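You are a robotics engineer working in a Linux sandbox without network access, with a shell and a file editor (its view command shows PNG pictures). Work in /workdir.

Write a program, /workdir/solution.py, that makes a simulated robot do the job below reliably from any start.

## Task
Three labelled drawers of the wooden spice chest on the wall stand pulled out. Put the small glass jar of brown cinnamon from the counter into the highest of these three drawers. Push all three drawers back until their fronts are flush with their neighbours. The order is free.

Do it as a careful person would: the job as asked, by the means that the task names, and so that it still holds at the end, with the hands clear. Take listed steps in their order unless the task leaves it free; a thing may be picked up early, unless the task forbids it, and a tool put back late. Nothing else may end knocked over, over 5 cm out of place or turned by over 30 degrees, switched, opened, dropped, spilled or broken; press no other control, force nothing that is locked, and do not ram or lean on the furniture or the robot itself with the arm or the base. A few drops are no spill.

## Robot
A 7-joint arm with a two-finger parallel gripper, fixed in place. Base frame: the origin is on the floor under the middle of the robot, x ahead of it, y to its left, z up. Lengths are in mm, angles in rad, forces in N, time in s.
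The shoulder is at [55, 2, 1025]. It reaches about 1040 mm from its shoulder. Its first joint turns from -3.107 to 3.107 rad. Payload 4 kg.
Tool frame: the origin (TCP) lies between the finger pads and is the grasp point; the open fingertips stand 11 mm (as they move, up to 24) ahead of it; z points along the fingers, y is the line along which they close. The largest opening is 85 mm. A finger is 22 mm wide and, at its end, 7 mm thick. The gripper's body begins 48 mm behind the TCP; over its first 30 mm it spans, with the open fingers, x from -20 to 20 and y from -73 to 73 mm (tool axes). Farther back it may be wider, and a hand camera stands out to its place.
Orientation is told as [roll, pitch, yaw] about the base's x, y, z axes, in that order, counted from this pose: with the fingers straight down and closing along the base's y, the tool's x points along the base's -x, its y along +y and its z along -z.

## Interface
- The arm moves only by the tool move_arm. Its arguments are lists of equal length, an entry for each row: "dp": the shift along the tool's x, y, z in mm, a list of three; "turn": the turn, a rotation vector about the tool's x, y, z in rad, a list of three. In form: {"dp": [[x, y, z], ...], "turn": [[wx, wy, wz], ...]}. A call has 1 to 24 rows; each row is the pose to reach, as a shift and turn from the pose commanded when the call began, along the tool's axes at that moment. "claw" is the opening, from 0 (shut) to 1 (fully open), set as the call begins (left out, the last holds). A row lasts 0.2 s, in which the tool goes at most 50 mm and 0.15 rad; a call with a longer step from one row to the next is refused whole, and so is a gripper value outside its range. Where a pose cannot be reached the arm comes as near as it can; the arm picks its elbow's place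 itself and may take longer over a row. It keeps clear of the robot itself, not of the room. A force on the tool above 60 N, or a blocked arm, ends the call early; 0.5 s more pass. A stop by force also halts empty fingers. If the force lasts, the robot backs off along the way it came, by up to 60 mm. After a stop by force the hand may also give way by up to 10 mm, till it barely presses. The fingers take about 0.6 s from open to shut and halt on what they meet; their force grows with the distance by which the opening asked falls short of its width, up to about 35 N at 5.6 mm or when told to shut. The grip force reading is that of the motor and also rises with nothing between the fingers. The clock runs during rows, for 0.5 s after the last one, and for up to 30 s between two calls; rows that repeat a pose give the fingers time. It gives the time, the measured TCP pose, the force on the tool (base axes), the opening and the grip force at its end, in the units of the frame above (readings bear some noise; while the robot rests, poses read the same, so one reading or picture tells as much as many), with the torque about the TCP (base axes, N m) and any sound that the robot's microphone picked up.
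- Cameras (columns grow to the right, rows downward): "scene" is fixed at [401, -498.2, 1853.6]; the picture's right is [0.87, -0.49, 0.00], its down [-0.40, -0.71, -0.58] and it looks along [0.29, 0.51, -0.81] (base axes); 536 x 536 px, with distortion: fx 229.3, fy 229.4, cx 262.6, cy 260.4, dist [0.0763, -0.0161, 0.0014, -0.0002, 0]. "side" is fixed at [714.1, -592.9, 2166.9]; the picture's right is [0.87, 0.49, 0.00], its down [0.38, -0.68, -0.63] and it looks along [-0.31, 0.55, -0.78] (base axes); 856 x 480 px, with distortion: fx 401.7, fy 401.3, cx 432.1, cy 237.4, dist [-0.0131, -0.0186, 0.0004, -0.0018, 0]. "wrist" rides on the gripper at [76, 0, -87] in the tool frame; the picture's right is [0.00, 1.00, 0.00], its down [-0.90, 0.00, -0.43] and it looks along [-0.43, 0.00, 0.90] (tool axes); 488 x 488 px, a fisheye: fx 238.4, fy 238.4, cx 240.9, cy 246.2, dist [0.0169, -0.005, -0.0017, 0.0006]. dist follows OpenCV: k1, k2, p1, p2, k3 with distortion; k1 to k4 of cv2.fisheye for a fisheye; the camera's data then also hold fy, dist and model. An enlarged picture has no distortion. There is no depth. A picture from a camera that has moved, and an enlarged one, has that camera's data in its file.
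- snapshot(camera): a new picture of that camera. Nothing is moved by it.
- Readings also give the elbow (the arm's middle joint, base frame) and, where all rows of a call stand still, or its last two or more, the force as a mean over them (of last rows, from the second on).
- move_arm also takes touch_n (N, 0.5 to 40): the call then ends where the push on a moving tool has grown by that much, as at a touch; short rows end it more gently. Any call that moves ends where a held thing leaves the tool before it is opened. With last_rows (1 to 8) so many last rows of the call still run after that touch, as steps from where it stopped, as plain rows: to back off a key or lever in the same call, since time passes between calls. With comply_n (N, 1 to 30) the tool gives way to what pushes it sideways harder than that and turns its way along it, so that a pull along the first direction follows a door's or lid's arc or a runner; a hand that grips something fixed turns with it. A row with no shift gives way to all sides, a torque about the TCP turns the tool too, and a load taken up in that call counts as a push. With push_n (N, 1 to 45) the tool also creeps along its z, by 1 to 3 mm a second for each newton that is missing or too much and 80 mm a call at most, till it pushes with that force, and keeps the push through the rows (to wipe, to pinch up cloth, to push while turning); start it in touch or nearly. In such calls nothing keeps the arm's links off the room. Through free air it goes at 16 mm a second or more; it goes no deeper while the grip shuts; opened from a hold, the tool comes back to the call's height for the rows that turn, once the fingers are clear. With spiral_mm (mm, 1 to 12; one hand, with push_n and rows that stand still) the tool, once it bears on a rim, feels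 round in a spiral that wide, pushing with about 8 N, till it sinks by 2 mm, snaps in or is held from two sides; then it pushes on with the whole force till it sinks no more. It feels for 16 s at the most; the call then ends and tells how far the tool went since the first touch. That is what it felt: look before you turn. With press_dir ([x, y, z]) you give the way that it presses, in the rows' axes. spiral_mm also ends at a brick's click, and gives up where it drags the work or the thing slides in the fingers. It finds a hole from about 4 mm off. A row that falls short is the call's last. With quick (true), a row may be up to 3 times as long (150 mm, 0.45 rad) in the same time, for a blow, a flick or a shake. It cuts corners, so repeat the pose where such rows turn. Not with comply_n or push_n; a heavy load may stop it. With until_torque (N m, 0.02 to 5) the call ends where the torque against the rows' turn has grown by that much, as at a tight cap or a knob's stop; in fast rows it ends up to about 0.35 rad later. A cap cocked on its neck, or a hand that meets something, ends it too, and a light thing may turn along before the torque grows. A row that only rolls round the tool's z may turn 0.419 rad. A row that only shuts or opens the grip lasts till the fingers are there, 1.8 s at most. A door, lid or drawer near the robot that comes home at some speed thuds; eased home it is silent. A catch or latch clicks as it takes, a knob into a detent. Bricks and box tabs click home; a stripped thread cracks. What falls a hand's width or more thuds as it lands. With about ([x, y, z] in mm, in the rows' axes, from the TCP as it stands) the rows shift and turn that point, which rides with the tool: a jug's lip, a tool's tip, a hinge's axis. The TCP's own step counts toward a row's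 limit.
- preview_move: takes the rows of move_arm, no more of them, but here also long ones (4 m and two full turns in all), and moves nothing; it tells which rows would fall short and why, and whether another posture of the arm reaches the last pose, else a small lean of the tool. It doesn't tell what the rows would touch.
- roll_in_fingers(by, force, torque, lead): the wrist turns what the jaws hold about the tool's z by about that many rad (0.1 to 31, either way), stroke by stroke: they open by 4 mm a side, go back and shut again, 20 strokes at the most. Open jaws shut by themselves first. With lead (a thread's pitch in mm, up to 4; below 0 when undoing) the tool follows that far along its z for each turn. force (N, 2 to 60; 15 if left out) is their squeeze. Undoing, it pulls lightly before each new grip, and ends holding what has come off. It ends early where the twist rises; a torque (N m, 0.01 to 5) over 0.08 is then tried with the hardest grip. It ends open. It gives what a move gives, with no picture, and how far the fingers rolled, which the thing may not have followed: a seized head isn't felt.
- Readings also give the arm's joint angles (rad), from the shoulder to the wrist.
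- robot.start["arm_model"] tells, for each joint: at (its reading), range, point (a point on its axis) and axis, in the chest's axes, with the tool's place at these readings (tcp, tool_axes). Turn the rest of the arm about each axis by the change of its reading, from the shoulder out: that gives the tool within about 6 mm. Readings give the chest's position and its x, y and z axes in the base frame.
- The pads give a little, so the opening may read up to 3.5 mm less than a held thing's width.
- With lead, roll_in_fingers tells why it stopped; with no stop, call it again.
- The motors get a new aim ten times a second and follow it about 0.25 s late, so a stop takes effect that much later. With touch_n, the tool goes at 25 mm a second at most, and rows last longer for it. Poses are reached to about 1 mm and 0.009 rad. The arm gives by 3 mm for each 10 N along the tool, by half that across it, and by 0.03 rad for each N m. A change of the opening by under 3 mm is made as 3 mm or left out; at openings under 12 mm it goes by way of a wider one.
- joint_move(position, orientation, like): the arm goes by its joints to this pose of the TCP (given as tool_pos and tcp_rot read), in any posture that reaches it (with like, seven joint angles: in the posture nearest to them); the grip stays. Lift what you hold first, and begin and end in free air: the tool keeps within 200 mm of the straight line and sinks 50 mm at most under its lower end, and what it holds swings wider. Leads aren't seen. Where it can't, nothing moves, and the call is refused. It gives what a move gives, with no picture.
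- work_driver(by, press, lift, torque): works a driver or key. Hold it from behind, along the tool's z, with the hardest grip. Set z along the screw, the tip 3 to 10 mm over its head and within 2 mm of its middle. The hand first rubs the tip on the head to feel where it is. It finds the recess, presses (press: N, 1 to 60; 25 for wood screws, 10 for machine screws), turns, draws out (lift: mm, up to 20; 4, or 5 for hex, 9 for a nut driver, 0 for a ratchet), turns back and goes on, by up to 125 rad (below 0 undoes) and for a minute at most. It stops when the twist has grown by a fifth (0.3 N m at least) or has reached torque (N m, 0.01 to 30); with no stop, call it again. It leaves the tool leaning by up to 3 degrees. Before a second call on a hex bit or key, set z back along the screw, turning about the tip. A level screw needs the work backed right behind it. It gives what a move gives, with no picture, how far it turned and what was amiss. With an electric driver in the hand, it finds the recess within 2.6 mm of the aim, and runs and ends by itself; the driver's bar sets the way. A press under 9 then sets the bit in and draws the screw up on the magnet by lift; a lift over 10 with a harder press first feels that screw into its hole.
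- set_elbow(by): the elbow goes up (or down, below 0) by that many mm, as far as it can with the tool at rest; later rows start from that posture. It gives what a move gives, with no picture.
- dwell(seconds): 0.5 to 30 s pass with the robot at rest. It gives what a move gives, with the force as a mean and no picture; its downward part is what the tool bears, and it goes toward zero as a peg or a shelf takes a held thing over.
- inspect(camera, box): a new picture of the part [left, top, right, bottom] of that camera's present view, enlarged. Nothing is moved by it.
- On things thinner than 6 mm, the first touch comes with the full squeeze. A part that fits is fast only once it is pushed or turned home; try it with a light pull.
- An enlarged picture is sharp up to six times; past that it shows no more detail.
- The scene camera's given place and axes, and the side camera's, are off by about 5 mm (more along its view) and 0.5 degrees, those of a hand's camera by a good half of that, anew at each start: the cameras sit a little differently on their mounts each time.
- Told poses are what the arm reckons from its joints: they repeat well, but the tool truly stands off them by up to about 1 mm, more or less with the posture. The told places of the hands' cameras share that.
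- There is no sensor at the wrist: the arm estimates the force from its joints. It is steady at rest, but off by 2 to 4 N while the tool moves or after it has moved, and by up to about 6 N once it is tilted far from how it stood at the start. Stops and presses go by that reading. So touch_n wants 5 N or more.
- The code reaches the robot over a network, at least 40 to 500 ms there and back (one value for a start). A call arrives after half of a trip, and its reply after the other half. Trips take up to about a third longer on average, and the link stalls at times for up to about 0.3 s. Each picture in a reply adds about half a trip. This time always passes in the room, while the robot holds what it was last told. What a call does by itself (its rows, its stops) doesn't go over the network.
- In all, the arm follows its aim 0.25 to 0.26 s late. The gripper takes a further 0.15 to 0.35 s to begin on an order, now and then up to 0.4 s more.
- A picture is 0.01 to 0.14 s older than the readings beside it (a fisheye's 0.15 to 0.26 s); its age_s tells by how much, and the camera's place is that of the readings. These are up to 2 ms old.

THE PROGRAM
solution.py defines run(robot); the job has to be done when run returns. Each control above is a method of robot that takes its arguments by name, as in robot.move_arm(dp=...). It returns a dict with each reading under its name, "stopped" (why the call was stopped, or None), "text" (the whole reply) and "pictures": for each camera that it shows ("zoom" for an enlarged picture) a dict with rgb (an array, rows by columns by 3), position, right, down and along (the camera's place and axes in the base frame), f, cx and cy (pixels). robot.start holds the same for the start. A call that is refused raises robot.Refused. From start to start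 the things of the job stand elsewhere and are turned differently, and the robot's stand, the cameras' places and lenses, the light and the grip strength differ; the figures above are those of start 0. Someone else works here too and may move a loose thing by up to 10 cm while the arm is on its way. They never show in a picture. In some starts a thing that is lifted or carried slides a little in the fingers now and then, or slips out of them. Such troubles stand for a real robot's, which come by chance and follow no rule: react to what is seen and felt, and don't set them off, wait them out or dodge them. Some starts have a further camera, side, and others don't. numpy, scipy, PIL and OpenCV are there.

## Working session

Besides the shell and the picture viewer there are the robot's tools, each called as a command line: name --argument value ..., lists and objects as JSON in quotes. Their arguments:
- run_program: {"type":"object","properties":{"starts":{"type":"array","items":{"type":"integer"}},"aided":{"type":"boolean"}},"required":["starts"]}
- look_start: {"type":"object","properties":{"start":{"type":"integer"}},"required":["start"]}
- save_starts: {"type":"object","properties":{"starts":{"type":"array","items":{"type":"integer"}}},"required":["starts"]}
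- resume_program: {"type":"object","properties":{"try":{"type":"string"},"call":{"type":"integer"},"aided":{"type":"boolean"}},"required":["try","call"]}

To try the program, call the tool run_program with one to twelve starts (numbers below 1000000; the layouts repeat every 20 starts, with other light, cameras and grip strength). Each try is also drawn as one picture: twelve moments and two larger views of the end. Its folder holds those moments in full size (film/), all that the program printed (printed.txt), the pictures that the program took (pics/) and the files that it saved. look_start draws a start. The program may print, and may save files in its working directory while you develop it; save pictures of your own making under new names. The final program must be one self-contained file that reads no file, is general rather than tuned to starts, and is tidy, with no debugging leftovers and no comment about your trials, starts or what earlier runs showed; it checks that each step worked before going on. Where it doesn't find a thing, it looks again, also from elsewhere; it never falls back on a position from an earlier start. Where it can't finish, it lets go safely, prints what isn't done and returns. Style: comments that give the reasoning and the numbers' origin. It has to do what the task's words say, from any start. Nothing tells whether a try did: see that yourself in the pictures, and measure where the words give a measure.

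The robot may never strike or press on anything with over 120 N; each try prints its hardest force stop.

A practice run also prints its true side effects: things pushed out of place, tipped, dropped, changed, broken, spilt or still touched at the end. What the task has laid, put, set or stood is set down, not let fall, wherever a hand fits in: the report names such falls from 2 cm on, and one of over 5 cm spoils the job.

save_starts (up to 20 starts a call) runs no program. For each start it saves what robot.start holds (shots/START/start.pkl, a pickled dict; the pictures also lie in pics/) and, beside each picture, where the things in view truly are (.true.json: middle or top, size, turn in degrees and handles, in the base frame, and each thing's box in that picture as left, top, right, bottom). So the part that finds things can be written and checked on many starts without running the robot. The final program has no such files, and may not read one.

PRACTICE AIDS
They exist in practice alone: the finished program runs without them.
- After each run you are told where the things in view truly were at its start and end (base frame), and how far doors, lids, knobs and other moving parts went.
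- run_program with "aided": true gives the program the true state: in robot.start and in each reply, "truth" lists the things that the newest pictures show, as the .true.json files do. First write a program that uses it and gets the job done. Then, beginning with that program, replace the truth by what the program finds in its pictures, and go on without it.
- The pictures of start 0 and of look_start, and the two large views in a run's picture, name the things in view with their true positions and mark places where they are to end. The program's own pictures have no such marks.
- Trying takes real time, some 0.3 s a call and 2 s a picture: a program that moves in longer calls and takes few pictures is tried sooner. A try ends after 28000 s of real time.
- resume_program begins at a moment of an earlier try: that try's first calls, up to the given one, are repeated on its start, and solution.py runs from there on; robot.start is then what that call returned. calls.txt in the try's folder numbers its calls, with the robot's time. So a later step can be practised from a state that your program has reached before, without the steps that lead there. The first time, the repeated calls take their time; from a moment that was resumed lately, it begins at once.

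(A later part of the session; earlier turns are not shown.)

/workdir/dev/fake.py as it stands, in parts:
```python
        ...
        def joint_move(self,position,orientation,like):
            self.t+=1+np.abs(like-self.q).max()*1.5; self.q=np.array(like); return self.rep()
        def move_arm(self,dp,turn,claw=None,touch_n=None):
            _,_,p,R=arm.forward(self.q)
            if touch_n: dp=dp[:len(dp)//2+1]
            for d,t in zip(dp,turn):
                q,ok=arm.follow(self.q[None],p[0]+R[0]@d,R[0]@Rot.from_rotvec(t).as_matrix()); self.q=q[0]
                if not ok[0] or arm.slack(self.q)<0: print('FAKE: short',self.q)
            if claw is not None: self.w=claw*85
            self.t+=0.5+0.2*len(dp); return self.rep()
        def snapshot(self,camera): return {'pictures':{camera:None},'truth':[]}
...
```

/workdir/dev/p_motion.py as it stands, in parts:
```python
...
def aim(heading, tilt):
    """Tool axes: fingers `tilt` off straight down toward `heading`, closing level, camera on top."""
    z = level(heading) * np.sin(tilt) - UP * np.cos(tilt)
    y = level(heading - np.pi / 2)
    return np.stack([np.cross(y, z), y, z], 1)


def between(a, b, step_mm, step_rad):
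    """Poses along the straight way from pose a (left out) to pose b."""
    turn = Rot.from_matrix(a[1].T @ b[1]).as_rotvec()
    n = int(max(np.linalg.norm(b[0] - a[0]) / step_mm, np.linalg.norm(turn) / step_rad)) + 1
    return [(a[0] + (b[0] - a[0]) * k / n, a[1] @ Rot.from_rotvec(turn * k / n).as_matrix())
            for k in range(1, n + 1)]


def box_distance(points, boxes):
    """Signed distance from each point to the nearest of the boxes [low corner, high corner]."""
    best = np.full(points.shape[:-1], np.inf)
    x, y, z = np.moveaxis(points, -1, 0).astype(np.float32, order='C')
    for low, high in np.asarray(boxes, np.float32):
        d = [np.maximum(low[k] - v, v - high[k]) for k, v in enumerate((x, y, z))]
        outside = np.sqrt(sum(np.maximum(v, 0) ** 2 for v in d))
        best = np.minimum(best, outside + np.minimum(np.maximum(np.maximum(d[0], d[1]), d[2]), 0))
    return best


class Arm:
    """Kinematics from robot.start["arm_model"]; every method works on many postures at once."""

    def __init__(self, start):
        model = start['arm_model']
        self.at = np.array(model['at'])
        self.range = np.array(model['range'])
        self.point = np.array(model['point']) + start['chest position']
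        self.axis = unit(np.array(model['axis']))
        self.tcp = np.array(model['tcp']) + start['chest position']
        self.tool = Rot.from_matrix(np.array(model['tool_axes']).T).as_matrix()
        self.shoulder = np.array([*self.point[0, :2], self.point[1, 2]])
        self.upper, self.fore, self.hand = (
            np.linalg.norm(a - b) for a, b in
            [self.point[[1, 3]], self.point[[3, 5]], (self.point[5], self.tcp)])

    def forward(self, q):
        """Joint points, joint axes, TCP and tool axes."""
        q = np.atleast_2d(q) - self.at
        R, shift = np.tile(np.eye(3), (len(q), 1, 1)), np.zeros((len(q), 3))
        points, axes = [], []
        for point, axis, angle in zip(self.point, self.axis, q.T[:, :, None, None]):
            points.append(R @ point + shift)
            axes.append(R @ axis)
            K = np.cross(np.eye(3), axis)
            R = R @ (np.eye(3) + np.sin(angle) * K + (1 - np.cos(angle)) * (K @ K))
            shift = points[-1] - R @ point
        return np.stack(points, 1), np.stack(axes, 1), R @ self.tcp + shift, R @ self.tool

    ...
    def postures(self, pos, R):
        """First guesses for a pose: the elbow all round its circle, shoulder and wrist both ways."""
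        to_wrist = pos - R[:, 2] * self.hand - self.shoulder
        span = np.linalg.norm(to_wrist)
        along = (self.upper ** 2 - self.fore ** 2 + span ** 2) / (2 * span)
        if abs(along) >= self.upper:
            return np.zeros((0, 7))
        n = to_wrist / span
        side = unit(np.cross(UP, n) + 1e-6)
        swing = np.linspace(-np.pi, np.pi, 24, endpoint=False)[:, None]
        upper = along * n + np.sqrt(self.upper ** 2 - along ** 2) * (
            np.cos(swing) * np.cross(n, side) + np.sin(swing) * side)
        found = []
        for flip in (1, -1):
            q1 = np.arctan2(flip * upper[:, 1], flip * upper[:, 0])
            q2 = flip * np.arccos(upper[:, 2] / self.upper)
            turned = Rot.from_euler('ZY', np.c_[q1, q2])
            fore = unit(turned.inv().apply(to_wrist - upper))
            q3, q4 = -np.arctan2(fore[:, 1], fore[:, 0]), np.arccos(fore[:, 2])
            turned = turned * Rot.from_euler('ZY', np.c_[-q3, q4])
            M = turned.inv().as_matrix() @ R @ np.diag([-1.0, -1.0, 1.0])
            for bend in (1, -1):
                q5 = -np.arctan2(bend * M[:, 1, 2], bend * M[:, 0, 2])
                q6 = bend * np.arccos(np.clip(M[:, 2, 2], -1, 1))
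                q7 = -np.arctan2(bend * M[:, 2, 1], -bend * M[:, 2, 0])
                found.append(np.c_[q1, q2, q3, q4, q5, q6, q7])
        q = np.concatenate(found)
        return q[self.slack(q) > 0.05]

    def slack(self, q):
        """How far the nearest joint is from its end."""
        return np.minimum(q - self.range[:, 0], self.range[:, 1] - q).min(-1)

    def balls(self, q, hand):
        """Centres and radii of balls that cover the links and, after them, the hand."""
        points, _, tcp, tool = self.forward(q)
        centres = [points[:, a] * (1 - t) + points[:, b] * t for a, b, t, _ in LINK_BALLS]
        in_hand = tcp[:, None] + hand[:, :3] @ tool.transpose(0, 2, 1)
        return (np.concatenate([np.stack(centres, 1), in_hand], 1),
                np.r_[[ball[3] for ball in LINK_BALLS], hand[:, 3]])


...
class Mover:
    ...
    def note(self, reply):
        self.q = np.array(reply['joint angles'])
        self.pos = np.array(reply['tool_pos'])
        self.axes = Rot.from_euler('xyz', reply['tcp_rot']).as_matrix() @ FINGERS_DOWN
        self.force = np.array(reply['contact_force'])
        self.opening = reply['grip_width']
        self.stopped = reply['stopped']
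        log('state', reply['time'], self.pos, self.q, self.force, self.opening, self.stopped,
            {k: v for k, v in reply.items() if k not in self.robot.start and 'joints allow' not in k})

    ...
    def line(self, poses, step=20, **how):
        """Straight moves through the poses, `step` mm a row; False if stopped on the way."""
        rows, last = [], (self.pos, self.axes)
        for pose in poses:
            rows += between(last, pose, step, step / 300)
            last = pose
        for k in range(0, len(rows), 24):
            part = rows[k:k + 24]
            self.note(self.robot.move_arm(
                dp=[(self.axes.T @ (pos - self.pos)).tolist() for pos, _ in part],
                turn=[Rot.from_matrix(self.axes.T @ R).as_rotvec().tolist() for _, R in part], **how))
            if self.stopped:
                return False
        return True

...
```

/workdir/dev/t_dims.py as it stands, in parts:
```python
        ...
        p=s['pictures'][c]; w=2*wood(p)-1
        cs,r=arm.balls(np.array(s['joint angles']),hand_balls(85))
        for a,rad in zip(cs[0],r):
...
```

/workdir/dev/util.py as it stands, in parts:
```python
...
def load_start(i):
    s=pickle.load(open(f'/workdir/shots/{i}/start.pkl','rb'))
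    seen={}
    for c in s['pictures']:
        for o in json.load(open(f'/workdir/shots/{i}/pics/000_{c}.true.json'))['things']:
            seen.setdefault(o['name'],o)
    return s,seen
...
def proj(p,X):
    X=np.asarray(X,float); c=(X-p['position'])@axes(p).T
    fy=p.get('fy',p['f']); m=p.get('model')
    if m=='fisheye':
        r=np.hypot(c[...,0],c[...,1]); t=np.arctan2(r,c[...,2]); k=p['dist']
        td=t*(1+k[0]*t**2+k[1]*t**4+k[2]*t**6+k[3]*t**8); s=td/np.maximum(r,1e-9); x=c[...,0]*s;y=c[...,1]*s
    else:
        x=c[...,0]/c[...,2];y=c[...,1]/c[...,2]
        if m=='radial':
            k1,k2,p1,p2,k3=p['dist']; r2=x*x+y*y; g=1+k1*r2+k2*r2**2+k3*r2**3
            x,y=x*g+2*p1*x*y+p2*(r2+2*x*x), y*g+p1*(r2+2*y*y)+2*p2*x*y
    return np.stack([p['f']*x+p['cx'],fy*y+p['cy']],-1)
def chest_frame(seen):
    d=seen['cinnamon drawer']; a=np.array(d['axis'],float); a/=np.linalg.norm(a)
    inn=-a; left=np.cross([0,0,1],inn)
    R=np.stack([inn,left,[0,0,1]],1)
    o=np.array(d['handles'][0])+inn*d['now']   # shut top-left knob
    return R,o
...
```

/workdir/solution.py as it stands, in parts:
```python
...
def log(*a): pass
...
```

```bash
cd /workdir/dev; cat > main.py <<'E'
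"""Put the cinnamon jar into the highest open drawer and push the three open drawers shut.

The fixed cameras place the chest roughly. The wrist camera then measures it by its knobs,
which also tells which drawers stand out and how that camera sits on its mount. The two lower
drawers are shut first, to make room for the arm. The jar is then taken from the counter and
stood in the highest drawer, which is shut last. Lengths are in mm, angles in rad, forces in N.
"""
import copy
from itertools import product

import cv2
import numpy as np
from scipy.optimize import least_squares
from scipy.spatial.transform import Rotation as Rot

UP = np.array([0.0, 0.0, 1.0])
DEG = np.pi / 180

# The furniture, as measured in calibrated pictures. Chest axes: the origin is the middle of the
# top left knob when its drawer is shut; x goes into the wall, y to the left, z up.
COLUMN, ROW = 150.0, 108.0
DRAWERS = list(product(range(4), range(3)))  # (column, row), counted from the top left
KNOB_HEIGHT, KNOB_RADIUS, KNOB_FACE = 1296.0, 13.0, -5.0
CASE_LOW, CASE_HIGH = np.array([19.0, -526, -266]), np.array([193.0, 77, 73])
CASE_MIDDLE = np.array([0, -1.5 * COLUMN, -ROW])
TRAVEL = 125.0  # a drawer's whole stroke
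FRONT_OUTER, FRONT_INNER, FRONT_TOP, FRONT_BOTTOM = 21.0, 33.0, 60.0, -42.0
SIDE_OUTER, SIDE_INNER, SIDE_TOP, DRAWER_FLOOR = 70.0, 61.0, 42.0, -33.0
COUNTER_HEIGHT, COUNTER_EDGE = 867.0, -600.0  # it runs along x, to the right of the chest
CLUTTER = 150.0  # what stands on the counter is lower than this, but for the mixer by the wall
MIXER = [(-200, -1500, -1300), (200, -645, -96)]

# The jar, measured likewise and by the fingers.
JAR_HEIGHT, JAR_RADIUS, LID_RADIUS = 84.0, 25.0, 21.1
LID_HEIGHT = COUNTER_HEIGHT + JAR_HEIGHT

# The arm cannot point straight down at the height of the top drawer, and a flatter hand would
# meet the drawer's front, so the jar is held at 45 degrees. The grip is just deep enough for
# the pads to bear on the glass under the lid, which keeps the hand high in the drawer.
GRIP_TILT, GRIP_DEPTH = 45 * DEG, 18.0
JAR_AXIS = np.array([np.sin(GRIP_TILT), 0, -np.cos(GRIP_TILT)])  # in tool axes
HANG = JAR_HEIGHT - GRIP_DEPTH  # from the TCP down to the jar's foot
OPEN = 76.0  # 13 mm a side round the jar, and no wider, for the sake of its neighbours
EMPTY = 30.0  # an opening under this is narrower than any part of the jar
FLUSH = 3.0  # about twice the error with which a knob's depth is measured

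# The robot, from its description and its pictures. Links: (from joint, to joint, share of the
# way, radius). Gripper and camera: (x, y, z, radius) in tool axes. Boxes: mast, head, stand.
CAMERA = np.array([76.0, 0, -87])
FINGERS_DOWN = np.diag([-1.0, 1.0, -1.0])
LINK_BALLS = ([(1, 3, t, 60) for t in np.linspace(0.35, 1, 7)]
              + [(3, 5, t, 58) for t in np.linspace(0.14, 1, 7)]
              + [(5, 6, t, 46) for t in (0.25, 0.5, 0.75, 1)])
BODY_BALLS = [(0, 0, -160, 41), (0, 0, -128, 41), (0, 22, -92, 24), (0, -22, -92, 24),
              (0, 0, -65, 23), (81, 0, -102, 24), (55, 0, -118, 16), (-44, 0, -100, 20),
              (-44, 0, -114, 20), (58, 30, -155, 27), (58, 0, -155, 27), (58, -30, -155, 27)]
OWN_BOXES = [[(-80, 140, 700), (-25, 198, 1520)], [(-95, 60, 1495), (56, 270, 1610)],
             [(-80, -150, 0), (160, 200, 900)]]


class Trouble(Exception):
    """A step could not be done; the text says why."""


class Slipped(Exception):
    """The jar has left the fingers before they were opened."""


# ---------------------------------------------------------------- geometry

def unit(v):
    return v / np.linalg.norm(v, axis=-1, keepdims=True)


def ramp(value, none, full):
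    return np.clip((value - none) / (full - none), 0, 1)


def circle(n):
    angle = np.arange(n) * 2 * np.pi / n
    return np.c_[np.cos(angle), np.sin(angle)]


def grid(*values):
    """All combinations of the values, with the coordinates along the last axis."""
    return np.stack(np.meshgrid(*values, indexing='ij'), -1).astype(float)


def level(heading):
    return np.array([np.cos(heading), np.sin(heading), 0.0])


def turn_z(angle):
    return Rot.from_rotvec(UP * angle).as_matrix()


def to_base(pose, points):
    """Points in chest axes, for a chest at pose (x, y, z, heading)."""
    return pose[:3] + points @ turn_z(pose[3]).T


def aim(heading, tilt):
    """Tool axes: fingers `tilt` off straight down toward `heading`, closing level, camera on top."""
    z = level(heading) * np.sin(tilt) - UP * np.cos(tilt)
    y = level(heading - np.pi / 2)
    return np.stack([np.cross(y, z), y, z], 1)


def between(a, b, step_mm, step_rad):
    """Poses along the straight way from pose a (left out) to pose b."""
    turn = Rot.from_matrix(a[1].T @ b[1]).as_rotvec()
    n = int(max(np.linalg.norm(b[0] - a[0]) / step_mm, np.linalg.norm(turn) / step_rad)) + 1
    return [(a[0] + (b[0] - a[0]) * k / n, a[1] @ Rot.from_rotvec(turn * k / n).as_matrix())
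            for k in range(1, n + 1)]


def box_distance(points, boxes):
    """Signed distance from each point to the nearest of the boxes [low corner, high corner]."""
    best = np.full(points.shape[:-1], np.inf)
    x, y, z = np.moveaxis(points, -1, 0).astype(np.float32, order='C')
    for low, high in np.asarray(boxes, np.float32):
        d = [np.maximum(low[k] - v, v - high[k]) for k, v in enumerate((x, y, z))]
        outside = np.sqrt(sum(np.maximum(v, 0) ** 2 for v in d))
        inside = np.minimum(np.maximum(np.maximum(d[0], d[1]), d[2]), 0)
        best = np.minimum(best, outside + inside)
    return best


def hand_balls(opening, tips=True, jar=False):
    """Balls that cover the hand; without the tips where those are meant to touch."""
    finger = [(opening / 2 + 10, -32, 18), (opening / 4 + 36, -54, 20), (opening / 8 + 46, -76, 21)]
    if tips:
        finger += [(opening / 2 + 5, 12, 14), (opening / 2 + 7, -8, 14)]
    balls = BODY_BALLS + [(0, side * y, z, r) for side in (1, -1) for y, z, r in finger]
    if jar:
        balls += [(*(-JAR_AXIS * down), JAR_RADIUS + 4) for down in (0, HANG - 40, HANG - 14)]
    return np.array(balls, float)


# ---------------------------------------------------------------- moving

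class Arm:
    """Kinematics from robot.start["arm_model"]; the methods work on many postures at once."""

    def __init__(self, start):
        model = start['arm_model']
        self.at = np.array(model['at'])
        self.range = np.array(model['range'])
        self.point = np.array(model['point']) + start['chest position']
        self.axis = unit(np.array(model['axis']))
        self.tcp = np.array(model['tcp']) + start['chest position']
        self.tool = Rot.from_matrix(np.array(model['tool_axes']).T).as_matrix()
        self.shoulder = np.array([*self.point[0, :2], self.point[1, 2]])
        self.upper, self.fore, self.hand = (
            np.linalg.norm(a - b) for a, b in
            [self.point[[1, 3]], self.point[[3, 5]], (self.point[5], self.tcp)])

    def forward(self, q):
        """Joint points, joint axes, TCP and tool axes."""
        q = np.atleast_2d(q) - self.at
        R, shift = np.tile(np.eye(3), (len(q), 1, 1)), np.zeros((len(q), 3))
        points, axes = [], []
        for point, axis, angle in zip(self.point, self.axis, q.T[:, :, None, None]):
            points.append(R @ point + shift)
            axes.append(R @ axis)
            K = np.cross(np.eye(3), axis)
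            R = R @ (np.eye(3) + np.sin(angle) * K + (1 - np.cos(angle)) * (K @ K))
            shift = points[-1] - R @ point
        return np.stack(points, 1), np.stack(axes, 1), R @ self.tcp + shift, R @ self.tool

    def follow(self, q, pos, R):
        """The least change of the joints that reaches a pose, which is how move_arm goes."""
        q = np.array(q, float)
        for _ in range(6):
            points, axes, tcp, tool = self.forward(q)
            miss = np.c_[(pos - tcp) / self.hand,
                         Rot.from_matrix(R @ tool.transpose(0, 2, 1)).as_rotvec()]
            reached = np.abs(miss).max(1) < 1e-3
            if reached.all():
                break
            J = np.concatenate([np.cross(axes, tcp[:, None] - points) / self.hand, axes], 2)
            step = (J @ np.linalg.solve(J.transpose(0, 2, 1) @ J + 1e-4 * np.eye(6),
                                        miss[..., None]))[..., 0]
            q += step / np.maximum(1, np.abs(step).max(1, keepdims=True) / 0.4)
        return q, reached

    def postures(self, pos, R):
        """First guesses for a pose: the elbow all round its circle, shoulder and wrist both ways."""
        to_wrist = pos - R[:, 2] * self.hand - self.shoulder
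        span = np.linalg.norm(to_wrist)
        along = (self.upper ** 2 - self.fore ** 2 + span ** 2) / (2 * span)
        if abs(along) >= self.upper:
            return np.zeros((0, 7))
        n = to_wrist / span
        side = unit(np.cross(UP, n) + 1e-6)
        upper = along * n + np.sqrt(self.upper ** 2 - along ** 2) * (
            circle(24) @ [np.cross(n, side), side])
        found = []
        for flip in (1, -1):
            q1 = np.arctan2(flip * upper[:, 1], flip * upper[:, 0])
            q2 = flip * np.arccos(upper[:, 2] / self.upper)
            turned = Rot.from_euler('ZY', np.c_[q1, q2])
            fore = unit(turned.inv().apply(to_wrist - upper))
            q3, q4 = -np.arctan2(fore[:, 1], fore[:, 0]), np.arccos(fore[:, 2])
            turned = turned * Rot.from_euler('ZY', np.c_[-q3, q4])
            M = turned.inv().as_matrix() @ R @ np.diag([-1.0, -1.0, 1.0])
            for bend in (1, -1):
                q5 = -np.arctan2(bend * M[:, 1, 2], bend * M[:, 0, 2])
                q6 = bend * np.arccos(np.clip(M[:, 2, 2], -1, 1))
                q7 = -np.arctan2(bend * M[:, 2, 1], -bend * M[:, 2, 0])
                found.append(np.c_[q1, q2, q3, q4, q5, q6, q7])
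        q = np.concatenate(found)
        return q[self.slack(q) > 0.05]

    def slack(self, q):
        """How far the nearest joint is from its end."""
        return np.minimum(q - self.range[:, 0], self.range[:, 1] - q).min(-1)

    def balls(self, q, hand):
        """Centres and radii of balls that cover the links and, after them, the hand."""
        points, _, tcp, tool = self.forward(q)
        centres = [points[:, a] * (1 - t) + points[:, b] * t for a, b, t, _ in LINK_BALLS]
        in_hand = tcp[:, None] + hand[:, :3] @ tool.transpose(0, 2, 1)
        return (np.concatenate([np.stack(centres, 1), in_hand], 1),
                np.r_[[ball[3] for ball in LINK_BALLS], hand[:, 3]])

    def gaps(self, q, hand, room):
        """Where the balls are, and how far each is from the room and the robot's own body."""
        centres, radii = self.balls(q, hand)
        return centres, np.minimum(room(centres), box_distance(centres, OWN_BOXES)) - radii


class Mover:
    """Plans and makes the moves, since the robot does not keep clear of the room by itself.

    A `room` is a function that gives the distance of points to the furniture.
    """

    def __init__(self, robot):
        self.robot, self.arm = robot, Arm(robot.start)
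        self.random = np.random.default_rng(0)
        self.holding = False
        self.note(robot.start)

    def note(self, reply):
        self.q = np.array(reply['joint angles'])
        self.pos = np.array(reply['tool_pos'])
        self.axes = Rot.from_euler('xyz', reply['tcp_rot']).as_matrix() @ FINGERS_DOWN
        self.opening = reply['grip_width']
        self.stopped = reply['stopped']
        if self.holding and self.opening < EMPTY:
            self.holding = False
            raise Slipped

    def hand(self):
        return hand_balls(self.opening, jar=self.holding)

    def gap(self, room):
        return self.arm.gaps(self.q, self.hand(), room)[1].min()

    def rate(self, options, hand, room, least, from_here=False):
        """Rank ways to do a piece of work. Options are (cost, poses), all with as many poses.

        Each is followed through from every first posture. Those that keep `least` clear come
        back as (posture, poses): first the cheap and near ones with room and joint travel to spare.
        """
        seeds = [self.q[None] if from_here else self.arm.postures(*poses[0]) for _, poses in options]
        which = np.repeat(np.arange(len(options)), [len(s) for s in seeds])
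        q, first = np.concatenate(seeds), None
        gap = link_gap = slack = np.full(len(q), np.inf)
        for k in range(len(options[0][1])):
            if not len(q):
                return []
            pos, R = (np.array([poses[k][part] for _, poses in options])[which] for part in (0, 1))
            q, reached = self.arm.follow(q, pos, R)
            first = q if first is None else first
            gaps = self.arm.gaps(q, hand, room)[1]
            gap = np.minimum(gap, gaps.min(1))
            link_gap = np.minimum(link_gap, gaps[:, :len(LINK_BALLS)].min(1))
            slack = np.minimum(slack, self.arm.slack(q))
            keep = reached & (gap > least) & (slack > 0.1)
            q, first, which, gap, link_gap, slack = (
                v[keep] for v in (q, first, which, gap, link_gap, slack))
        cost = (np.array([c for c, _ in options])[which]
                + 0.25 * np.linalg.norm(first - self.q, axis=1)
                - 0.6 * np.sqrt(np.clip(gap + 3, 0, 35))
                - np.minimum(link_gap, 50) / 25 - 4 * np.minimum(slack, 0.5))
        return [(first[i], options[which[i]][1]) for i in np.argsort(cost)]

    def route(self, goal, room):
        """A short, clear way in joint space: two via postures, improved by random search."""
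        hand = self.hand()
        end_centres, end_gaps = self.arm.gaps(np.array([self.q, goal]), hand, room)
        length = np.linalg.norm(goal - self.q)

        def judge(vias, samples):
            ends = [np.tile(q, (len(vias), 1, 1)) for q in (self.q, goal)]
            knots = np.concatenate([ends[0], vias, ends[1]], 1)
            q = np.linspace(knots[:, :-1], knots[:, 1:], samples, axis=2).reshape(-1, 7)
            centres, gaps = self.arm.gaps(q, hand, room)
            # 18 mm are asked for; less near an end of the way that is itself tighter.
            away = np.linalg.norm(centres[:, None] - end_centres, axis=-1)
            wanted = np.minimum((end_gaps - 3 + 0.1 * away).min(1), 18)
            short = np.maximum(wanted - gaps, 0).reshape(len(vias), -1).max(1)
            tight = (ramp(gaps.min(1), 35, 0) ** 2).reshape(len(vias), -1).mean(1)
            cost = (np.linalg.norm(np.diff(knots, axis=1), axis=2).sum(1)
                    + 0.5 * short + 3 * (short > 0) + 8 * tight)
            if self.holding:  # carry the jar upright
                lean = 1 - (self.arm.forward(q)[3] @ JAR_AXIS)[:, 2]
                cost += 20 * lean.reshape(len(vias), -1).max(1)
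            return cost, short

        few = 4 + int(np.abs(goal - self.q).max() / 0.25)
        best = np.linspace(self.q, goal, 4)[None, 1:3]
        (cost,), (short,) = judge(best, 5 * few)
        if short == 0 and cost < length + 1.5:
            return [goal]
        for spread in (0.6, 0.4, 0.3, 0.2, 0.15, 0.1, 0.05) * 4:
            noise = self.random.normal(0, spread, (60, 3, 7)) * (self.random.random((60, 1, 7)) < 0.6)
            vias = np.clip(best + noise[:, :1] + 0.5 * noise[:, 1:],
                           self.arm.range[:, 0] + 0.1, self.arm.range[:, 1] - 0.1)
            # Coarse samples could skip a corner, so they only shortlist for fine ones.
            vias = vias[np.argsort(judge(vias, few)[0])[:4]]
            costs, shorts = judge(vias, 5 * few)
            k = np.argmin(costs)
            if costs[k] < cost:
                best, cost, short = vias[k:k + 1], costs[k], shorts[k]
        return [*best[0], goal] if short == 0 else None

    def travel(self, way, room):
        """Follow a route; False where the arm's posture leaves it, so that it is planned anew."""
        for knot in way:
            # Short steps keep joint_move, which picks its own way, close to the planned one.
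            for q in np.linspace(self.q, knot, int(np.abs(knot - self.q).max() / 0.7) + 2)[1:]:
                poses = list(zip(*self.arm.forward(np.linspace(self.q, q, 9)[1:])[2:]))
                pos, R = poses[-1]
                try:
                    self.note(self.robot.joint_move(
                        position=pos.tolist(), like=q.tolist(),
                        orientation=Rot.from_matrix(R @ FINGERS_DOWN).as_euler('xyz').tolist()))
                except self.robot.Refused:
                    least = min(self.gap(room) - 3, 10)
                    if not self.rate([(0, poses)], self.hand(), room, least, from_here=True):
                        return False
                    self.line(poses, 40)
                if self.stopped:
                    self.rest()
                    raise Trouble('the arm was stopped on a way that should have been free')
                if np.abs(self.q - q).max() > 0.2:
                    return False
        return True

    def go_to_best(self, options, room, least, work_hand=None, work_room=None):
        """Go through `room` to the first pose of the best option within reach; give its poses."""
        ranked = self.rate(options, self.hand() if work_hand is None else work_hand,
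                           work_room or room, least)
        tried = []
        for q, poses in ranked:
            if (any(np.abs(q - other).max() < 0.35 for other in tried)
                    or self.arm.gaps(q, self.hand(), room)[1].min() < least):
                continue
            for _ in range(3):
                way = self.route(q, room)
                if not way:
                    break
                if self.travel(way, room):
                    return poses
            tried.append(q)
            if len(tried) == 8:
                break
        return None

    def line(self, poses, step=20, **how):
        """Straight moves through the poses, `step` mm a row; False if stopped on the way."""
        rows, last = [], (self.pos, self.axes)
        for pose in poses:
            rows += between(last, pose, step, max(step / 300, 0.02))
            last = pose
        for k in range(0, len(rows), 24):
            part = rows[k:k + 24]
            self.note(self.robot.move_arm(
                dp=[(self.axes.T @ (pos - self.pos)).tolist() for pos, _ in part],
                turn=[Rot.from_matrix(self.axes.T @ R).as_rotvec().tolist() for _, R in part], **how))
            if self.stopped:
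                return False
        return True

    def shift(self, by, step=20, **how):
        return self.line([(self.pos + by, self.axes)], step, **how)

    def rest(self):
        self.note(self.robot.dwell(seconds=0.5))

    def grip(self, opening):
        self.holding = False
        self.note(self.robot.move_arm(dp=[[0, 0, 0]], turn=[[0, 0, 0]], claw=opening / 85))


# ---------------------------------------------------------------- seeing

class View:
    """A picture with its camera. Colours are logarithms, so that exposure drops out of ratios."""

    def __init__(self, picture):
        self.camera = picture
        self.position = np.array(picture['position'])
        self.axes = np.array([picture['right'], picture['down'], picture['along']])
        smooth = cv2.GaussianBlur(picture['rgb'].astype(np.float32), (0, 0), 0.7)
        self.colours = np.moveaxis(np.log(smooth + 6), -1, 0)

    def mounted(self, error):
        """The same picture from a camera that is shifted (mm) and turned (degrees) on its mount."""
        view = copy.copy(self)
        view.position = self.position + error[:3] @ self.axes
        view.axes = Rot.from_rotvec(error[3:] * DEG).as_matrix().T @ self.axes
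        return view

    def project(self, points):
        """Pixels of points; those that the lens does not see land far outside the picture."""
        camera = self.camera
        x, y, z = np.moveaxis((points - self.position) @ self.axes.T, -1, 0)
        side, k = np.hypot(x, y) + 1e-9, camera.get('dist', np.zeros(5))
        angle = np.arctan2(side, z)
        if camera.get('model') == 'fisheye':
            widest, out = 1.03, angle * np.polyval([*k[::-1], 1], angle ** 2)
        else:  # the tangential terms come to less than a pixel
            widest, slope = 1.15, np.tan(np.minimum(angle, 1.15))
            out = slope * np.polyval([k[4], k[1], k[0], 1], slope ** 2)
        out = np.where(angle < widest, out, 10) / side
        return np.stack([camera['cx'] + camera['f'] * out * x,
                         camera['cy'] + camera.get('fy', camera['f']) * out * y], -1)

    def sample(self, image, points, outside=np.nan):
        pixels = self.project(points).astype(np.float32)
        return cv2.remap(image, pixels.reshape(-1, *pixels.shape[-2:]), None, cv2.INTER_LINEAR,
                         borderValue=outside).reshape(points.shape[:-1])

    def wood(self):
        """+1 on the chest's dark brown, -1 elsewhere.

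        Against the picture's median, which is wall and floor, the wood is darker by 0.4 to 0.9,
        with red over green and green over blue by about 0.25. The rug is redder than that and
        the cupboards are more orange. Closing fills in the knobs and labels.
        """
        r, g, b = self.colours - np.median(self.colours, (1, 2), keepdims=True)
        share = (ramp(g, -0.15, -0.4) * ramp(r - g, 0.02, 0.12)
                 * ramp(r - g, 0.62, 0.48) * ramp(g - b, 0.65, 0.48))
        kernel = cv2.getStructuringElement(cv2.MORPH_ELLIPSE, (7, 7))
        return 2 * cv2.morphologyEx(share, cv2.MORPH_CLOSE, kernel) - 1

    def gold(self):
        """About 0.5 on the lid, 0.2 on bare pine, 0.1 on the counter, less on red and brown."""
        r, g, b = self.colours
        return g - b - 0.7 * np.maximum(r - g, 0)


def trace_disc(image, centre, radius):
    """Fit a circle to a bright disc's edge: x, y, radius, and the misfit as a share of it."""
    ways = circle(32)
    for _ in range(2):
        steps = radius * np.linspace(0.55, 1.45, 37)
        spokes = (centre + ways[:, None] * steps[:, None]).astype(np.float32)
        along = cv2.remap(image, spokes, None, cv2.INTER_LINEAR)
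        fall = np.nan_to_num(along[:, :-4] - along[:, 4:])
        steepest = fall.max(1)
        weight = np.maximum(fall - 0.6 * steepest[:, None], 0) + 1e-9
        edge = ways * (weight @ steps[2:-2] / weight.sum(1))[:, None]
        trust = ramp(steepest, 0, abs(np.median(steepest)) + 1e-9)
        x, y, radius = least_squares(
            lambda v: trust * (np.linalg.norm(edge - v[:2], axis=1) - v[2]), [0, 0, radius],
            loss='cauchy', f_scale=0.05 * radius).x
        centre, radius = centre + [x, y], max(radius, 1)
    misfit = np.abs(np.linalg.norm(edge - [x, y], axis=1) - radius)
    return *centre, radius, np.quantile(misfit, 0.65) / radius


def find_discs(image, radii, contrast):
    """Round patches that are brighter than most of their rim, the strongest first."""
    scores = []
    for radius in radii:
        inner, outer = (
            np.sort([np.roll(image, shift, (0, 1)) for shift in np.rint(circle(16) * r).astype(int)], 0)
            for r in (0.65 * radius, 1.3 * radius + 1))
        scores.append(np.nan_to_num(np.minimum(inner[1], image) - outer[8:13].mean(0)))
    score, size = np.max(scores, 0), radii[np.argmax(scores, 0)]
    y, x = np.nonzero((score > contrast) & (score == cv2.dilate(score, np.ones((11, 11)))))
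    discs = np.reshape([trace_disc(image, np.array([x[i], y[i]]), size[y[i], x[i]])
                        for i in np.argsort(-score[y, x])], (-1, 4))
    return discs[discs[:, 3] < 0.12]  # the end of a label misses a circle by more


def find_lid(view, near, axis, reach, sizes):
    """The lid as a gold disc on the plane through `near` across `axis`, or None.

    Gives its centre on that plane and its size there against the true one, which is
    under 1 where it lies beyond the plane.
    """
    cell = LID_RADIUS / 14
    across = unit(np.cross(axis, view.axes[0]))
    plane = np.array([across, np.cross(axis, across)])
    steps = np.arange(-reach, reach, cell)
    flat = view.sample(view.gold(), near + grid(steps, steps) @ plane)
    for x, y, radius, _ in find_discs(flat, 14 * np.geomspace(*sizes, 5), 0.16):
        if sizes[0] < radius / 14 < sizes[1]:
            return near + (np.array([y, x]) * cell - reach) @ plane, radius / 14
    return None


def find_gold(view, points, valid):
    """Those of a level 4 mm grid of points where a patch of gold shows, the strongest first.

    From afar the lid may mirror the window and lose its round shape, but some gold is left.
    """
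    flat = np.where(valid, view.sample(view.gold(), points), np.nan)
    if np.isnan(flat).all():
        return []
    gold = cv2.GaussianBlur(np.nan_to_num(flat - np.nanmedian(flat)), (0, 0), 1.5)
    peak = (gold > 0.2) & (gold == cv2.dilate(gold, np.ones((21, 21))))
    return points[peak][np.argsort(-gold[peak])]


def find_chest(views, centres, radii):
    """A rough pose of the chest from its outline in fixed cameras, or None.

    The balls (centres, radii) cover the arm, which hides what is behind it.
    """
    maps = [view.wood() for view in views]
    for view, wood in zip(views, maps):
        for centre, radius in zip(centres, radii):
            size = view.camera['f'] * radius / max((centre - view.position) @ view.axes[2], 100)
            cv2.circle(wood, view.project(centre).astype(int).tolist(), int(size) + 1, 0, -1)

    # In the floor plan, the chest is a rectangle over which there is wood at each of its heights.
    steps = np.arange(-1100, 1101, 10)
    heights = KNOB_HEIGHT + np.linspace(CASE_LOW[2] + 12, CASE_HIGH[2] - 8, 8)
    points = np.moveaxis(grid(steps, steps, heights), 2, 0)
    plan = np.mean([view.sample(wood, points, 0) for view, wood in zip(views, maps)], (0, 1))
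    patch, best = grid(*[np.arange(-340, 341, 10)] * 2), (-1, None, None)
    for heading in np.arange(0, 180, 3) * DEG:
        inside = (np.abs(patch @ turn_z(heading)[:2, :2]) < (CASE_HIGH - CASE_LOW)[:2] / 2).all(-1)
        cover = cv2.filter2D(plan, -1, inside / inside.sum(), borderType=cv2.BORDER_CONSTANT)
        if cover.max() > best[0]:
            best = cover.max(), steps[list(np.unravel_index(cover.argmax(), cover.shape))], heading
    cover, middle, heading = best
    if cover < 0.3:
        return None
    if level(heading)[:2] @ middle < 0:  # the drawers face the robot
        heading -= np.pi

    # Then shift and turn the case till its outline holds the most wood and the least else.
    centre = (CASE_LOW + CASE_HIGH) * [0.5, 0.5, 0]
    corners = np.linspace(CASE_LOW, CASE_HIGH, 3)
    corners = grid(corners[::2, 0], corners[:, 1], corners[::2, 2]).reshape(-1, 3) - centre

    def held(pose):
        total = 0
        for view, wood in zip(views, maps):
            outline = cv2.convexHull((view.project(to_base(pose, corners)) * 8).astype(np.int32))
            inside = cv2.fillConvexPoly(np.zeros(wood.shape, np.uint8), outline, 1, shift=3)
            mm_a_pixel = np.linalg.norm([*middle, KNOB_HEIGHT] - view.position) / view.camera['f']
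            total += wood[inside > 0].sum() * mm_a_pixel ** 2
        return total

    pose = np.array([*middle, KNOB_HEIGHT, heading])
    nudges = grid([0, -1, 1], [0, -1, 1], [0], [0, -1 / 400, 1 / 400]).reshape(-1, 4)
    for size in np.repeat([16, 8, 4, 2], 4):
        pose = max(pose + size * nudges, key=held)
    return np.r_[to_base(pose, -centre), pose[3]]


def knob(drawer, out):
    """A drawer's knob in chest axes, for one or many distances `out`."""
    return np.stack(np.broadcast_arrays(-out, -COLUMN * drawer[0], -ROW * drawer[1]), -1)


def match(view, discs, knobs, play):
    """How well (0 to 1) the best disc fits each knob, given `play` in knob radii; and which."""
    size = (KNOB_RADIUS * view.camera['f'] / np.linalg.norm(knobs - view.position, axis=-1))[..., None]
    off = np.linalg.norm(view.project(knobs)[..., None, :] - discs[:, :2], axis=-1) / size
    cost = (off / play) ** 2 + (np.log(discs[:, 2] / size) / 0.12) ** 2 + (discs[:, 3] / 0.1) ** 2
    return np.exp(-cost.min(-1) / 2), cost.argmin(-1)


class Chest:
    """Where the chest hangs and how far its drawers are out, fitted to all looks at it so far."""

    def __init__(self, pose):
        self.pose = pose
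        self.mount = np.zeros(6)  # the wrist camera's mounting error
        self.surveyed = False  # once it is, only the drawers in `out` are taken to move
        self.out = {}
        self.looks = []
        self.since = dict.fromkeys(DRAWERS, 0)  # the first look since a drawer was last touched
        self.seen = dict.fromkeys(DRAWERS, 0)  # how many of those show its knob

    @property
    def inward(self):
        return level(self.pose[3])

    def place(self, points):
        return to_base(self.pose, np.asarray(points))

    def local(self, points):
        return (points - self.pose[:3]) @ turn_z(self.pose[3])

    def touched(self, drawer):
        self.since[drawer], self.seen[drawer] = len(self.looks), 0

    def add_look(self, view):
        # White stands out from wood in blue, the more so against red; 4.5 to 22 px are knobs
        # from 700 to 140 mm away. The fingers fill the rows under 300.
        r, _, b = view.colours[:, :300]
        discs = find_discs(1.6 * b - r, np.geomspace(4.5, 22, 9), 0.3)
        if len(discs) and (self.looks or self.lock_on(view, discs)):
            self.looks.append((view, discs))
            for play in (0.7, 0.35):
                self.adjust(self.pair_up(play))

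    def lock_on(self, view, discs):
        """Bring the rough pose onto the grid of knobs; less than half a column off, it is unique."""
        shut = np.array([knob(drawer, 0) for drawer in DRAWERS])
        shifts = grid(np.arange(-60, 61, 5), np.arange(-65, 66, 5), [0]).reshape(-1, 1, 3)
        best = 3.5  # of the nine shut knobs, this many must fit at least
        found = None
        for turn in np.arange(-10, 11, 2) * DEG:
            knobs = self.place((shut - CASE_MIDDLE) @ turn_z(turn).T + CASE_MIDDLE + shifts)
            fit = match(view, discs, knobs, 0.7)[0].sum(1)
            if fit.max() > best:
                best, found = fit.max(), np.r_[knobs[fit.argmax(), 0], self.pose[3] + turn]
        if found is not None:
            self.pose = found
        return found is not None

    def pair_up(self, play):
        """Slide each knob along its runner to where the looks show it: (look, drawer, pixel)."""
        pairs = []
        for drawer in DRAWERS:
            looks = range(self.since[drawer], len(self.looks))
            free = drawer in self.out or not self.surveyed
            outs = np.arange(0, TRAVEL + 10, 2) if free else np.zeros(1)
            fits = [match(self.looks[i][0].mounted(self.mount), self.looks[i][1],
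                          self.place(knob(drawer, outs)), play) for i in looks]
            total = sum(fit for fit, _ in fits)
            k = np.argmax(total)
            if not self.surveyed and (outs[k] < 15 or total[k] < total[0] + 0.3):
                self.out.pop(drawer, None)
                k = 0
            elif free and total[k] > 0.2:
                self.out[drawer] = outs[k]
            found = [(i, drawer, self.looks[i][1][which[k], :2])
                     for i, (fit, which) in zip(looks, fits) if fit[k] > 0.2]
            self.seen[drawer] = len(found)
            pairs += found
        return pairs

    def adjust(self, pairs):
        """Fit the pose, the camera's mount and the drawers together.

        Knobs are found to half a pixel. The mount is held to its stated play of some 4 mm and
        0.3 degrees, and the height to 2 mm.
        """
        loose = [drawer for drawer in self.out if self.seen[drawer]]
        by_look = {}
        for i, drawer, pixel in pairs:
            by_look.setdefault(i, []).append((drawer, pixel))

        def misses(v):
            out = dict(zip(loose, v[10:]))
            parts = [v[4:7] / 4, v[7:10] / 0.3, (v[2:3] - KNOB_HEIGHT) / 2]
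            for i, found in by_look.items():
                knobs = to_base(v, np.array([knob(drawer, out.get(drawer, 0)) for drawer, _ in found]))
                pixels = self.looks[i][0].mounted(v[4:10]).project(knobs)
                parts.append((pixels - [pixel for _, pixel in found]).ravel() / 0.5)
            return np.concatenate(parts)

        v = least_squares(misses, np.r_[self.pose, self.mount, [self.out[d] for d in loose]],
                          loss='soft_l1', x_scale='jac').x
        self.pose, self.mount = v[:4], v[4:10]
        self.out.update(zip(loose, v[10:]))

    def room(self, without=None, hollow=None, clutter=CLUTTER):
        """The room as boxes: `without` a drawer that is pushed, `hollow` one that is reached into."""
        # Before the survey any drawer may be right out, and the pose may be 20 mm off.
        doubt = 0 if self.surveyed else 20
        low, high = CASE_LOW - 6 - doubt, CASE_HIGH + 4 + doubt
        face = KNOB_FACE if self.surveyed else KNOB_FACE - TRAVEL - doubt
        wall = [(CASE_HIGH[0] - 40, -2000, -2000), (900, 2000, 2000)]  # with its picture and door frame
        boxes = [wall, MIXER, [(FRONT_OUTER if hollow else face, *low[1:]), high]]
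        for drawer, out in self.out.items():
            if drawer == without or not self.surveyed:
                continue
            parts = [[(KNOB_FACE, -SIDE_OUTER, FRONT_BOTTOM), (170, SIDE_OUTER, FRONT_TOP)]]
            if drawer == hollow:
                parts = [[(FRONT_OUTER, -SIDE_OUTER, FRONT_BOTTOM), (FRONT_INNER, SIDE_OUTER, FRONT_TOP)],
                         [(KNOB_FACE, -SIDE_OUTER, FRONT_BOTTOM), (FRONT_OUTER, SIDE_OUTER, KNOB_RADIUS)],
                         [(FRONT_OUTER, SIDE_INNER, FRONT_BOTTOM), (170, SIDE_OUTER, SIDE_TOP)],
                         [(FRONT_OUTER, -SIDE_OUTER, FRONT_BOTTOM), (170, -SIDE_INNER, SIDE_TOP)]]
            boxes += list(knob(drawer, out) + parts)
        return lambda points: np.minimum(box_distance(self.local(points), boxes),
                                         points[..., 2] - COUNTER_HEIGHT - clutter)


# ---------------------------------------------------------------- the job

class Job:
    def __init__(self, robot):
        self.robot, self.move = robot, Mover(robot)
        self.chest = None
        self.jar_place = None  # the lid's middle where the jar was last seen on the counter
        self.lid_at_grip = None  # how far over the TCP the lid was seen as the fingers shut
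        self.to_do = ['shut the two lower drawers', 'put the jar into the highest drawer',
                      'shut that drawer']

    def work(self):
        self.locate_chest()
        top, *lower = self.survey()
        for drawer in reversed(lower):
            self.shut(drawer)
        self.to_do.pop(0)
        self.bring_jar(top)
        self.to_do.pop(0)
        self.shut(top)
        self.to_do = ['check that the fronts are flush']
        self.check_fronts()

    def picture(self):
        return View(self.robot.snapshot(camera='wrist')['pictures']['wrist'])

    def true_view(self):
        return self.picture().mounted(self.chest.mount)

    def bearing(self, point):
        return np.arctan2(*(point - self.move.arm.shoulder)[1::-1])

    def go_to_look(self, target, heading, yaw, tilts, distances, not_from=()):
        """Get the target straight ahead of the camera, over the fingers.

        The pose is near `yaw` off the heading and near the first tilt and distance, and away from
        the camera places `not_from`.
        """
        options = []
        for off, tilt, distance in product(np.arange(-45, 46, 15), tilts, distances):
            R = aim(heading + off * DEG, tilt * DEG)
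            eye = target - R[:, 2] * distance
            if all(np.linalg.norm(eye - place) > 130 for place in not_from):
                cost = (2 * abs(off - yaw) + abs(tilt - tilts[0])) * DEG + abs(distance - distances[0]) / 150
                options.append((cost, [(eye - R @ CAMERA, R)]))
        return bool(options and self.move.go_to_best(options, self.chest.room(), 20))

    def look_at_chest(self, yaw, not_from=()):
        """From about 380 mm all the knobs fit into the part of the picture that the fingers leave."""
        chest = self.chest
        if not self.go_to_look(chest.place(CASE_MIDDLE - [30, 0, 0]), chest.pose[3], yaw,
                               (76, 86, 64, 50), (380, 320, 440, 500), not_from):
            raise Trouble('found no way to look at the chest')
        view = self.picture()
        chest.add_look(view)
        return view.position

    # -- the chest

    def locate_chest(self):
        move = self.move
        pictures = {name: picture for name, picture in self.robot.start['pictures'].items()
                    if name != 'wrist'}
        for _ in range(3):
            centres, radii = move.arm.balls(move.q, move.hand())
            pose = find_chest([View(picture) for picture in pictures.values()], centres[0], radii)
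            if pose is not None:
                break
            # The arm may hide it. The way back toward the shoulder is the one known to be free.
            move.shift(-level(self.bearing(move.pos)) * 60, touch_n=15)
            pictures = {name: self.robot.snapshot(camera=name)['pictures'][name] for name in pictures}
        else:
            raise Trouble('did not find the spice chest')
        self.chest = Chest(pose)
        # A hand among the open drawers leaves along them, the one way that cannot catch on any.
        centres, radii = move.arm.balls(move.q, move.hand())
        gap = (self.chest.room()(centres) - radii)[0, len(LINK_BALLS):].min()
        if gap < 10:
            move.shift(-self.chest.inward * min(15 - gap, 120))
        move.grip(0)

    def survey(self):
        """Find the three open drawers, the highest first. Looks from two sides give their depth."""
        chest, places = self.chest, []
        for yaw in (-25, 25, 0, -45, 45):
            places.append(self.look_at_chest(yaw, places))
            if (len(chest.out) == 3 and all(chest.seen[drawer] >= 2 for drawer in chest.out)
                    and sum(chest.seen.values()) >= 16):
                chest.surveyed = True
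                return sorted(chest.out, key=lambda drawer: drawer[1])
        raise Trouble('did not make out three open drawers')

    def is_flush(self, drawer):
        return self.chest.seen[drawer] > 0 and self.chest.out[drawer] < FLUSH

    def shut(self, drawer):
        """Push a drawer home, harder each time that it stays out; a drawer may take up to 40 N."""
        for force in (12, 25, 40):
            self.push(drawer, force)
            if not self.chest.seen[drawer]:
                self.look_at_chest(0)
            if self.is_flush(drawer):
                return
        raise Trouble('a drawer does not go home')

    def push(self, drawer, force):
        """Push the knob with the shut fingertips, as nearly along the runner as the arm allows."""
        chest, move = self.chest, self.move

        def on_knob(R, out):
            """The pose in which the foremost corner of the tips (22 by 14 mm) meets the knob."""
            sideways = R[:, 1] @ chest.inward
            corner = [11, 7 * np.sign(sideways) * (abs(sideways) > 0.1), 24]
            return chest.place(knob(drawer, out - KNOB_FACE)) - R @ corner, R

        move.grip(0)
        options = [(2 * abs(yaw) + 1.5 * (np.pi / 2 - tilt),
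                    [on_knob(aim(chest.pose[3] + yaw, tilt), out)
                     for out in np.linspace(chest.out[drawer] + 40, 0, 5)])
                   for yaw, tilt in grid([0, 15, -15, 30, -30], [82, 70, 58, 45]).reshape(-1, 2) * DEG]
        poses = move.go_to_best(options, chest.room(), 10, hand_balls(0, tips=False),
                                chest.room(without=drawer))
        if not poses:
            raise Trouble('cannot reach the knob of a drawer')
        R = poses[0][1]
        chest.add_look(self.picture())
        move.line([on_knob(R, chest.out[drawer] + 25)])
        # The last stretch is slow and aims past home, so that the drawer's own stop ends it.
        if move.line([on_knob(R, 12)], 5, touch_n=min(force + 10, 40)):
            move.line([on_knob(R, -10)], 1.2, touch_n=force)
        chest.out[drawer] = max((on_knob(R, 0)[0] - move.pos) @ chest.inward, 0)
        move.shift(-chest.inward * 60)
        chest.touched(drawer)
        chest.add_look(self.picture())

    def check_fronts(self):
        """Measure the three drawers against the others once more, which leaves the hand well clear."""
        places = []
        for yaw in (0, -30, 30):
            for drawer in self.chest.out:
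                self.chest.touched(drawer)
            places.append(self.look_at_chest(yaw, places))
            if all(map(self.is_flush, self.chest.out)):
                return
            for drawer in self.chest.out:
                if self.chest.seen[drawer] and not self.is_flush(drawer):
                    self.shut(drawer)
        raise Trouble('could not see all three fronts flush')

    # -- the jar

    def bring_jar(self, drawer):
        for _ in range(8):
            try:
                if self.pick_up():
                    return self.stand_in(drawer)
            except Slipped:
                self.move.shift(UP * 30)
        raise Trouble('could not keep hold of the jar')

    def jar_candidates(self):
        """Where the jar may be: its last place, then any gold seen in a sweep over the counter."""
        chest = self.chest
        if self.jar_place is not None:
            yield self.jar_place
        height = LID_HEIGHT - chest.pose[2]
        plane = chest.place(grid(np.arange(-1200, 0, 4), np.arange(-1150, -450, 4), [height])[:, :, 0])
        for along, over in ((-500, 160), (-280, 160), (-720, 160), (-500, 320), (-500, 40), (-900, 200)):
            target = chest.place([along, COUNTER_EDGE - over, height])
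            if not self.go_to_look(target, self.bearing(target), 0, (20, 5, 35, 50), (370, 310, 430)):
                continue
            view = self.true_view()
            # Only what shows against the counter top counts: the rug has yellow in it too.
            behind = plane + (plane - view.position) * JAR_HEIGHT / (view.position[2] - LID_HEIGHT)
            yield from find_gold(view, plane, chest.local(behind)[..., 1] < COUNTER_EDGE)[:3]

    def see_jar(self, near):
        """The lid's middle, if the jar stands within sight of the hand; it may have been moved."""
        found = find_lid(self.true_view(), near, UP, 150, (0.86, 1.16))
        return None if found is None else found[0]

    def go_over(self, lid):
        """Hover over a place on the counter in a posture from which the hand can come down on it."""
        heading = self.bearing(lid)
        options = [(abs(yaw), [(lid + UP * (height - GRIP_DEPTH), aim(heading + yaw, GRIP_TILT))
                               for height in (200, 130, 60, 0)])
                   for yaw in np.arange(-60, 61, 15) * DEG]
        return self.move.go_to_best(options, self.chest.room(), -15, hand_balls(OPEN),
                                    self.chest.room(clutter=10))

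    def find_jar(self):
        """Hover over the jar, having seen its lid from above, where it does not glare."""
        for guess in self.jar_candidates():
            for _ in range(3):
                lid = self.see_jar(guess) if self.go_over(guess) else None
                if lid is None:
                    break
                if np.linalg.norm(lid - guess) < 35:
                    self.jar_place = lid
                    return
                guess = lid
        raise Trouble('did not find the jar standing on the counter')

    def rise(self):
        self.move.shift(UP * (LID_HEIGHT + 182 - self.move.pos[2]))

    def come_down(self):
        """Lower the open fingers round the jar, looking at each stop. False if it has been moved.

        The tips are level with the lid when the TCP is 43 mm over its place; from then on
        a step to the side could tip the jar over, so the hand starts afresh instead.
        """
        move = self.move
        move.line([(np.r_[self.jar_place[:2], move.pos[2]], move.axes)])
        for height in (120, 85, 58, 30, 0):
            guard = {'touch_n': 8} if height < 85 else {}
            free = move.line([(self.jar_place + UP * (height - GRIP_DEPTH), move.axes)], **guard)
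            lid = self.see_jar(self.jar_place)
            if lid is None:
                return False
            moved, self.jar_place = np.linalg.norm(lid - self.jar_place), lid
            if moved > 7 or not free:
                return False
        return move.line([(self.jar_place - UP * GRIP_DEPTH, move.axes)])

    def lid_in_hand(self):
        """How far over the TCP the lid of the held jar is, by its size in the picture; or None."""
        move, view = self.move, self.true_view()
        axis = move.axes @ JAR_AXIS
        found = find_lid(view, move.pos + axis * GRIP_DEPTH, axis, 55, (0.68, 1.15))
        if found is None:
            return None
        centre, size = found
        return (view.position + (centre - view.position) / size - move.pos) @ axis

    def slide(self):
        """How far the jar has slid down in the fingers since they shut."""
        for _ in range(3):
            height = self.lid_in_hand()
            if height is not None:
                return self.lid_at_grip - height
            self.move.rest()
        # Unseen, the opening still tells whether the pads are on the glass or up on the lid.
        return 0 if self.move.opening > JAR_RADIUS + LID_RADIUS else GRIP_DEPTH

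    def pick_up(self):
        """Grip the jar and lift it, a little at first. False if it has to be taken anew."""
        move = self.move
        move.grip(OPEN)
        self.find_jar()
        if self.come_down():
            move.grip(0)
            self.lid_at_grip = self.lid_in_hand()
            # The pads give up to 3.5 mm on the glass; the lid alone would read narrower still.
            move.holding = self.lid_at_grip is not None and -5 < move.opening - 2 * JAR_RADIUS < 4
            if move.holding:
                for lift in (12, 30, 60, 100):
                    move.shift(UP * lift, 5 + lift / 7)
                    if self.slide() > 6:  # the pads are about to leave the glass
                        self.lower_onto(COUNTER_HEIGHT)
                        break
                else:
                    return True
            move.grip(OPEN)
        self.rise()
        return False

    def lower_onto(self, surface):
        """Lower the jar till a surface at that height bears it. False if it is held up above it."""
        move = self.move
        for force in (7, 10, 13):  # the force reading drifts by 2 to 4 N in a move
            above = move.pos[2] - HANG - self.slide() - surface
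            if above < 5 and force > 7:
                return True
            if above < 20 or move.shift(-UP * (above - 10), 5, touch_n=force):
                move.shift(-UP * (min(above, 10) + 8), 2, touch_n=force)
        return move.pos[2] - HANG - self.slide() - surface < 10

    def ways_in(self, drawer):
        """Options to stand the jar in the middle of the drawer and draw the hand out again.

        Where the robot stands near the chest, its arm fits between the drawer and its own mast
        only if the hand comes in leaning and swung aside, and straightens as it sinks.
        """
        chest = self.chest
        # 66 mm behind the front, the hand's underside clears the front and its camera the case.
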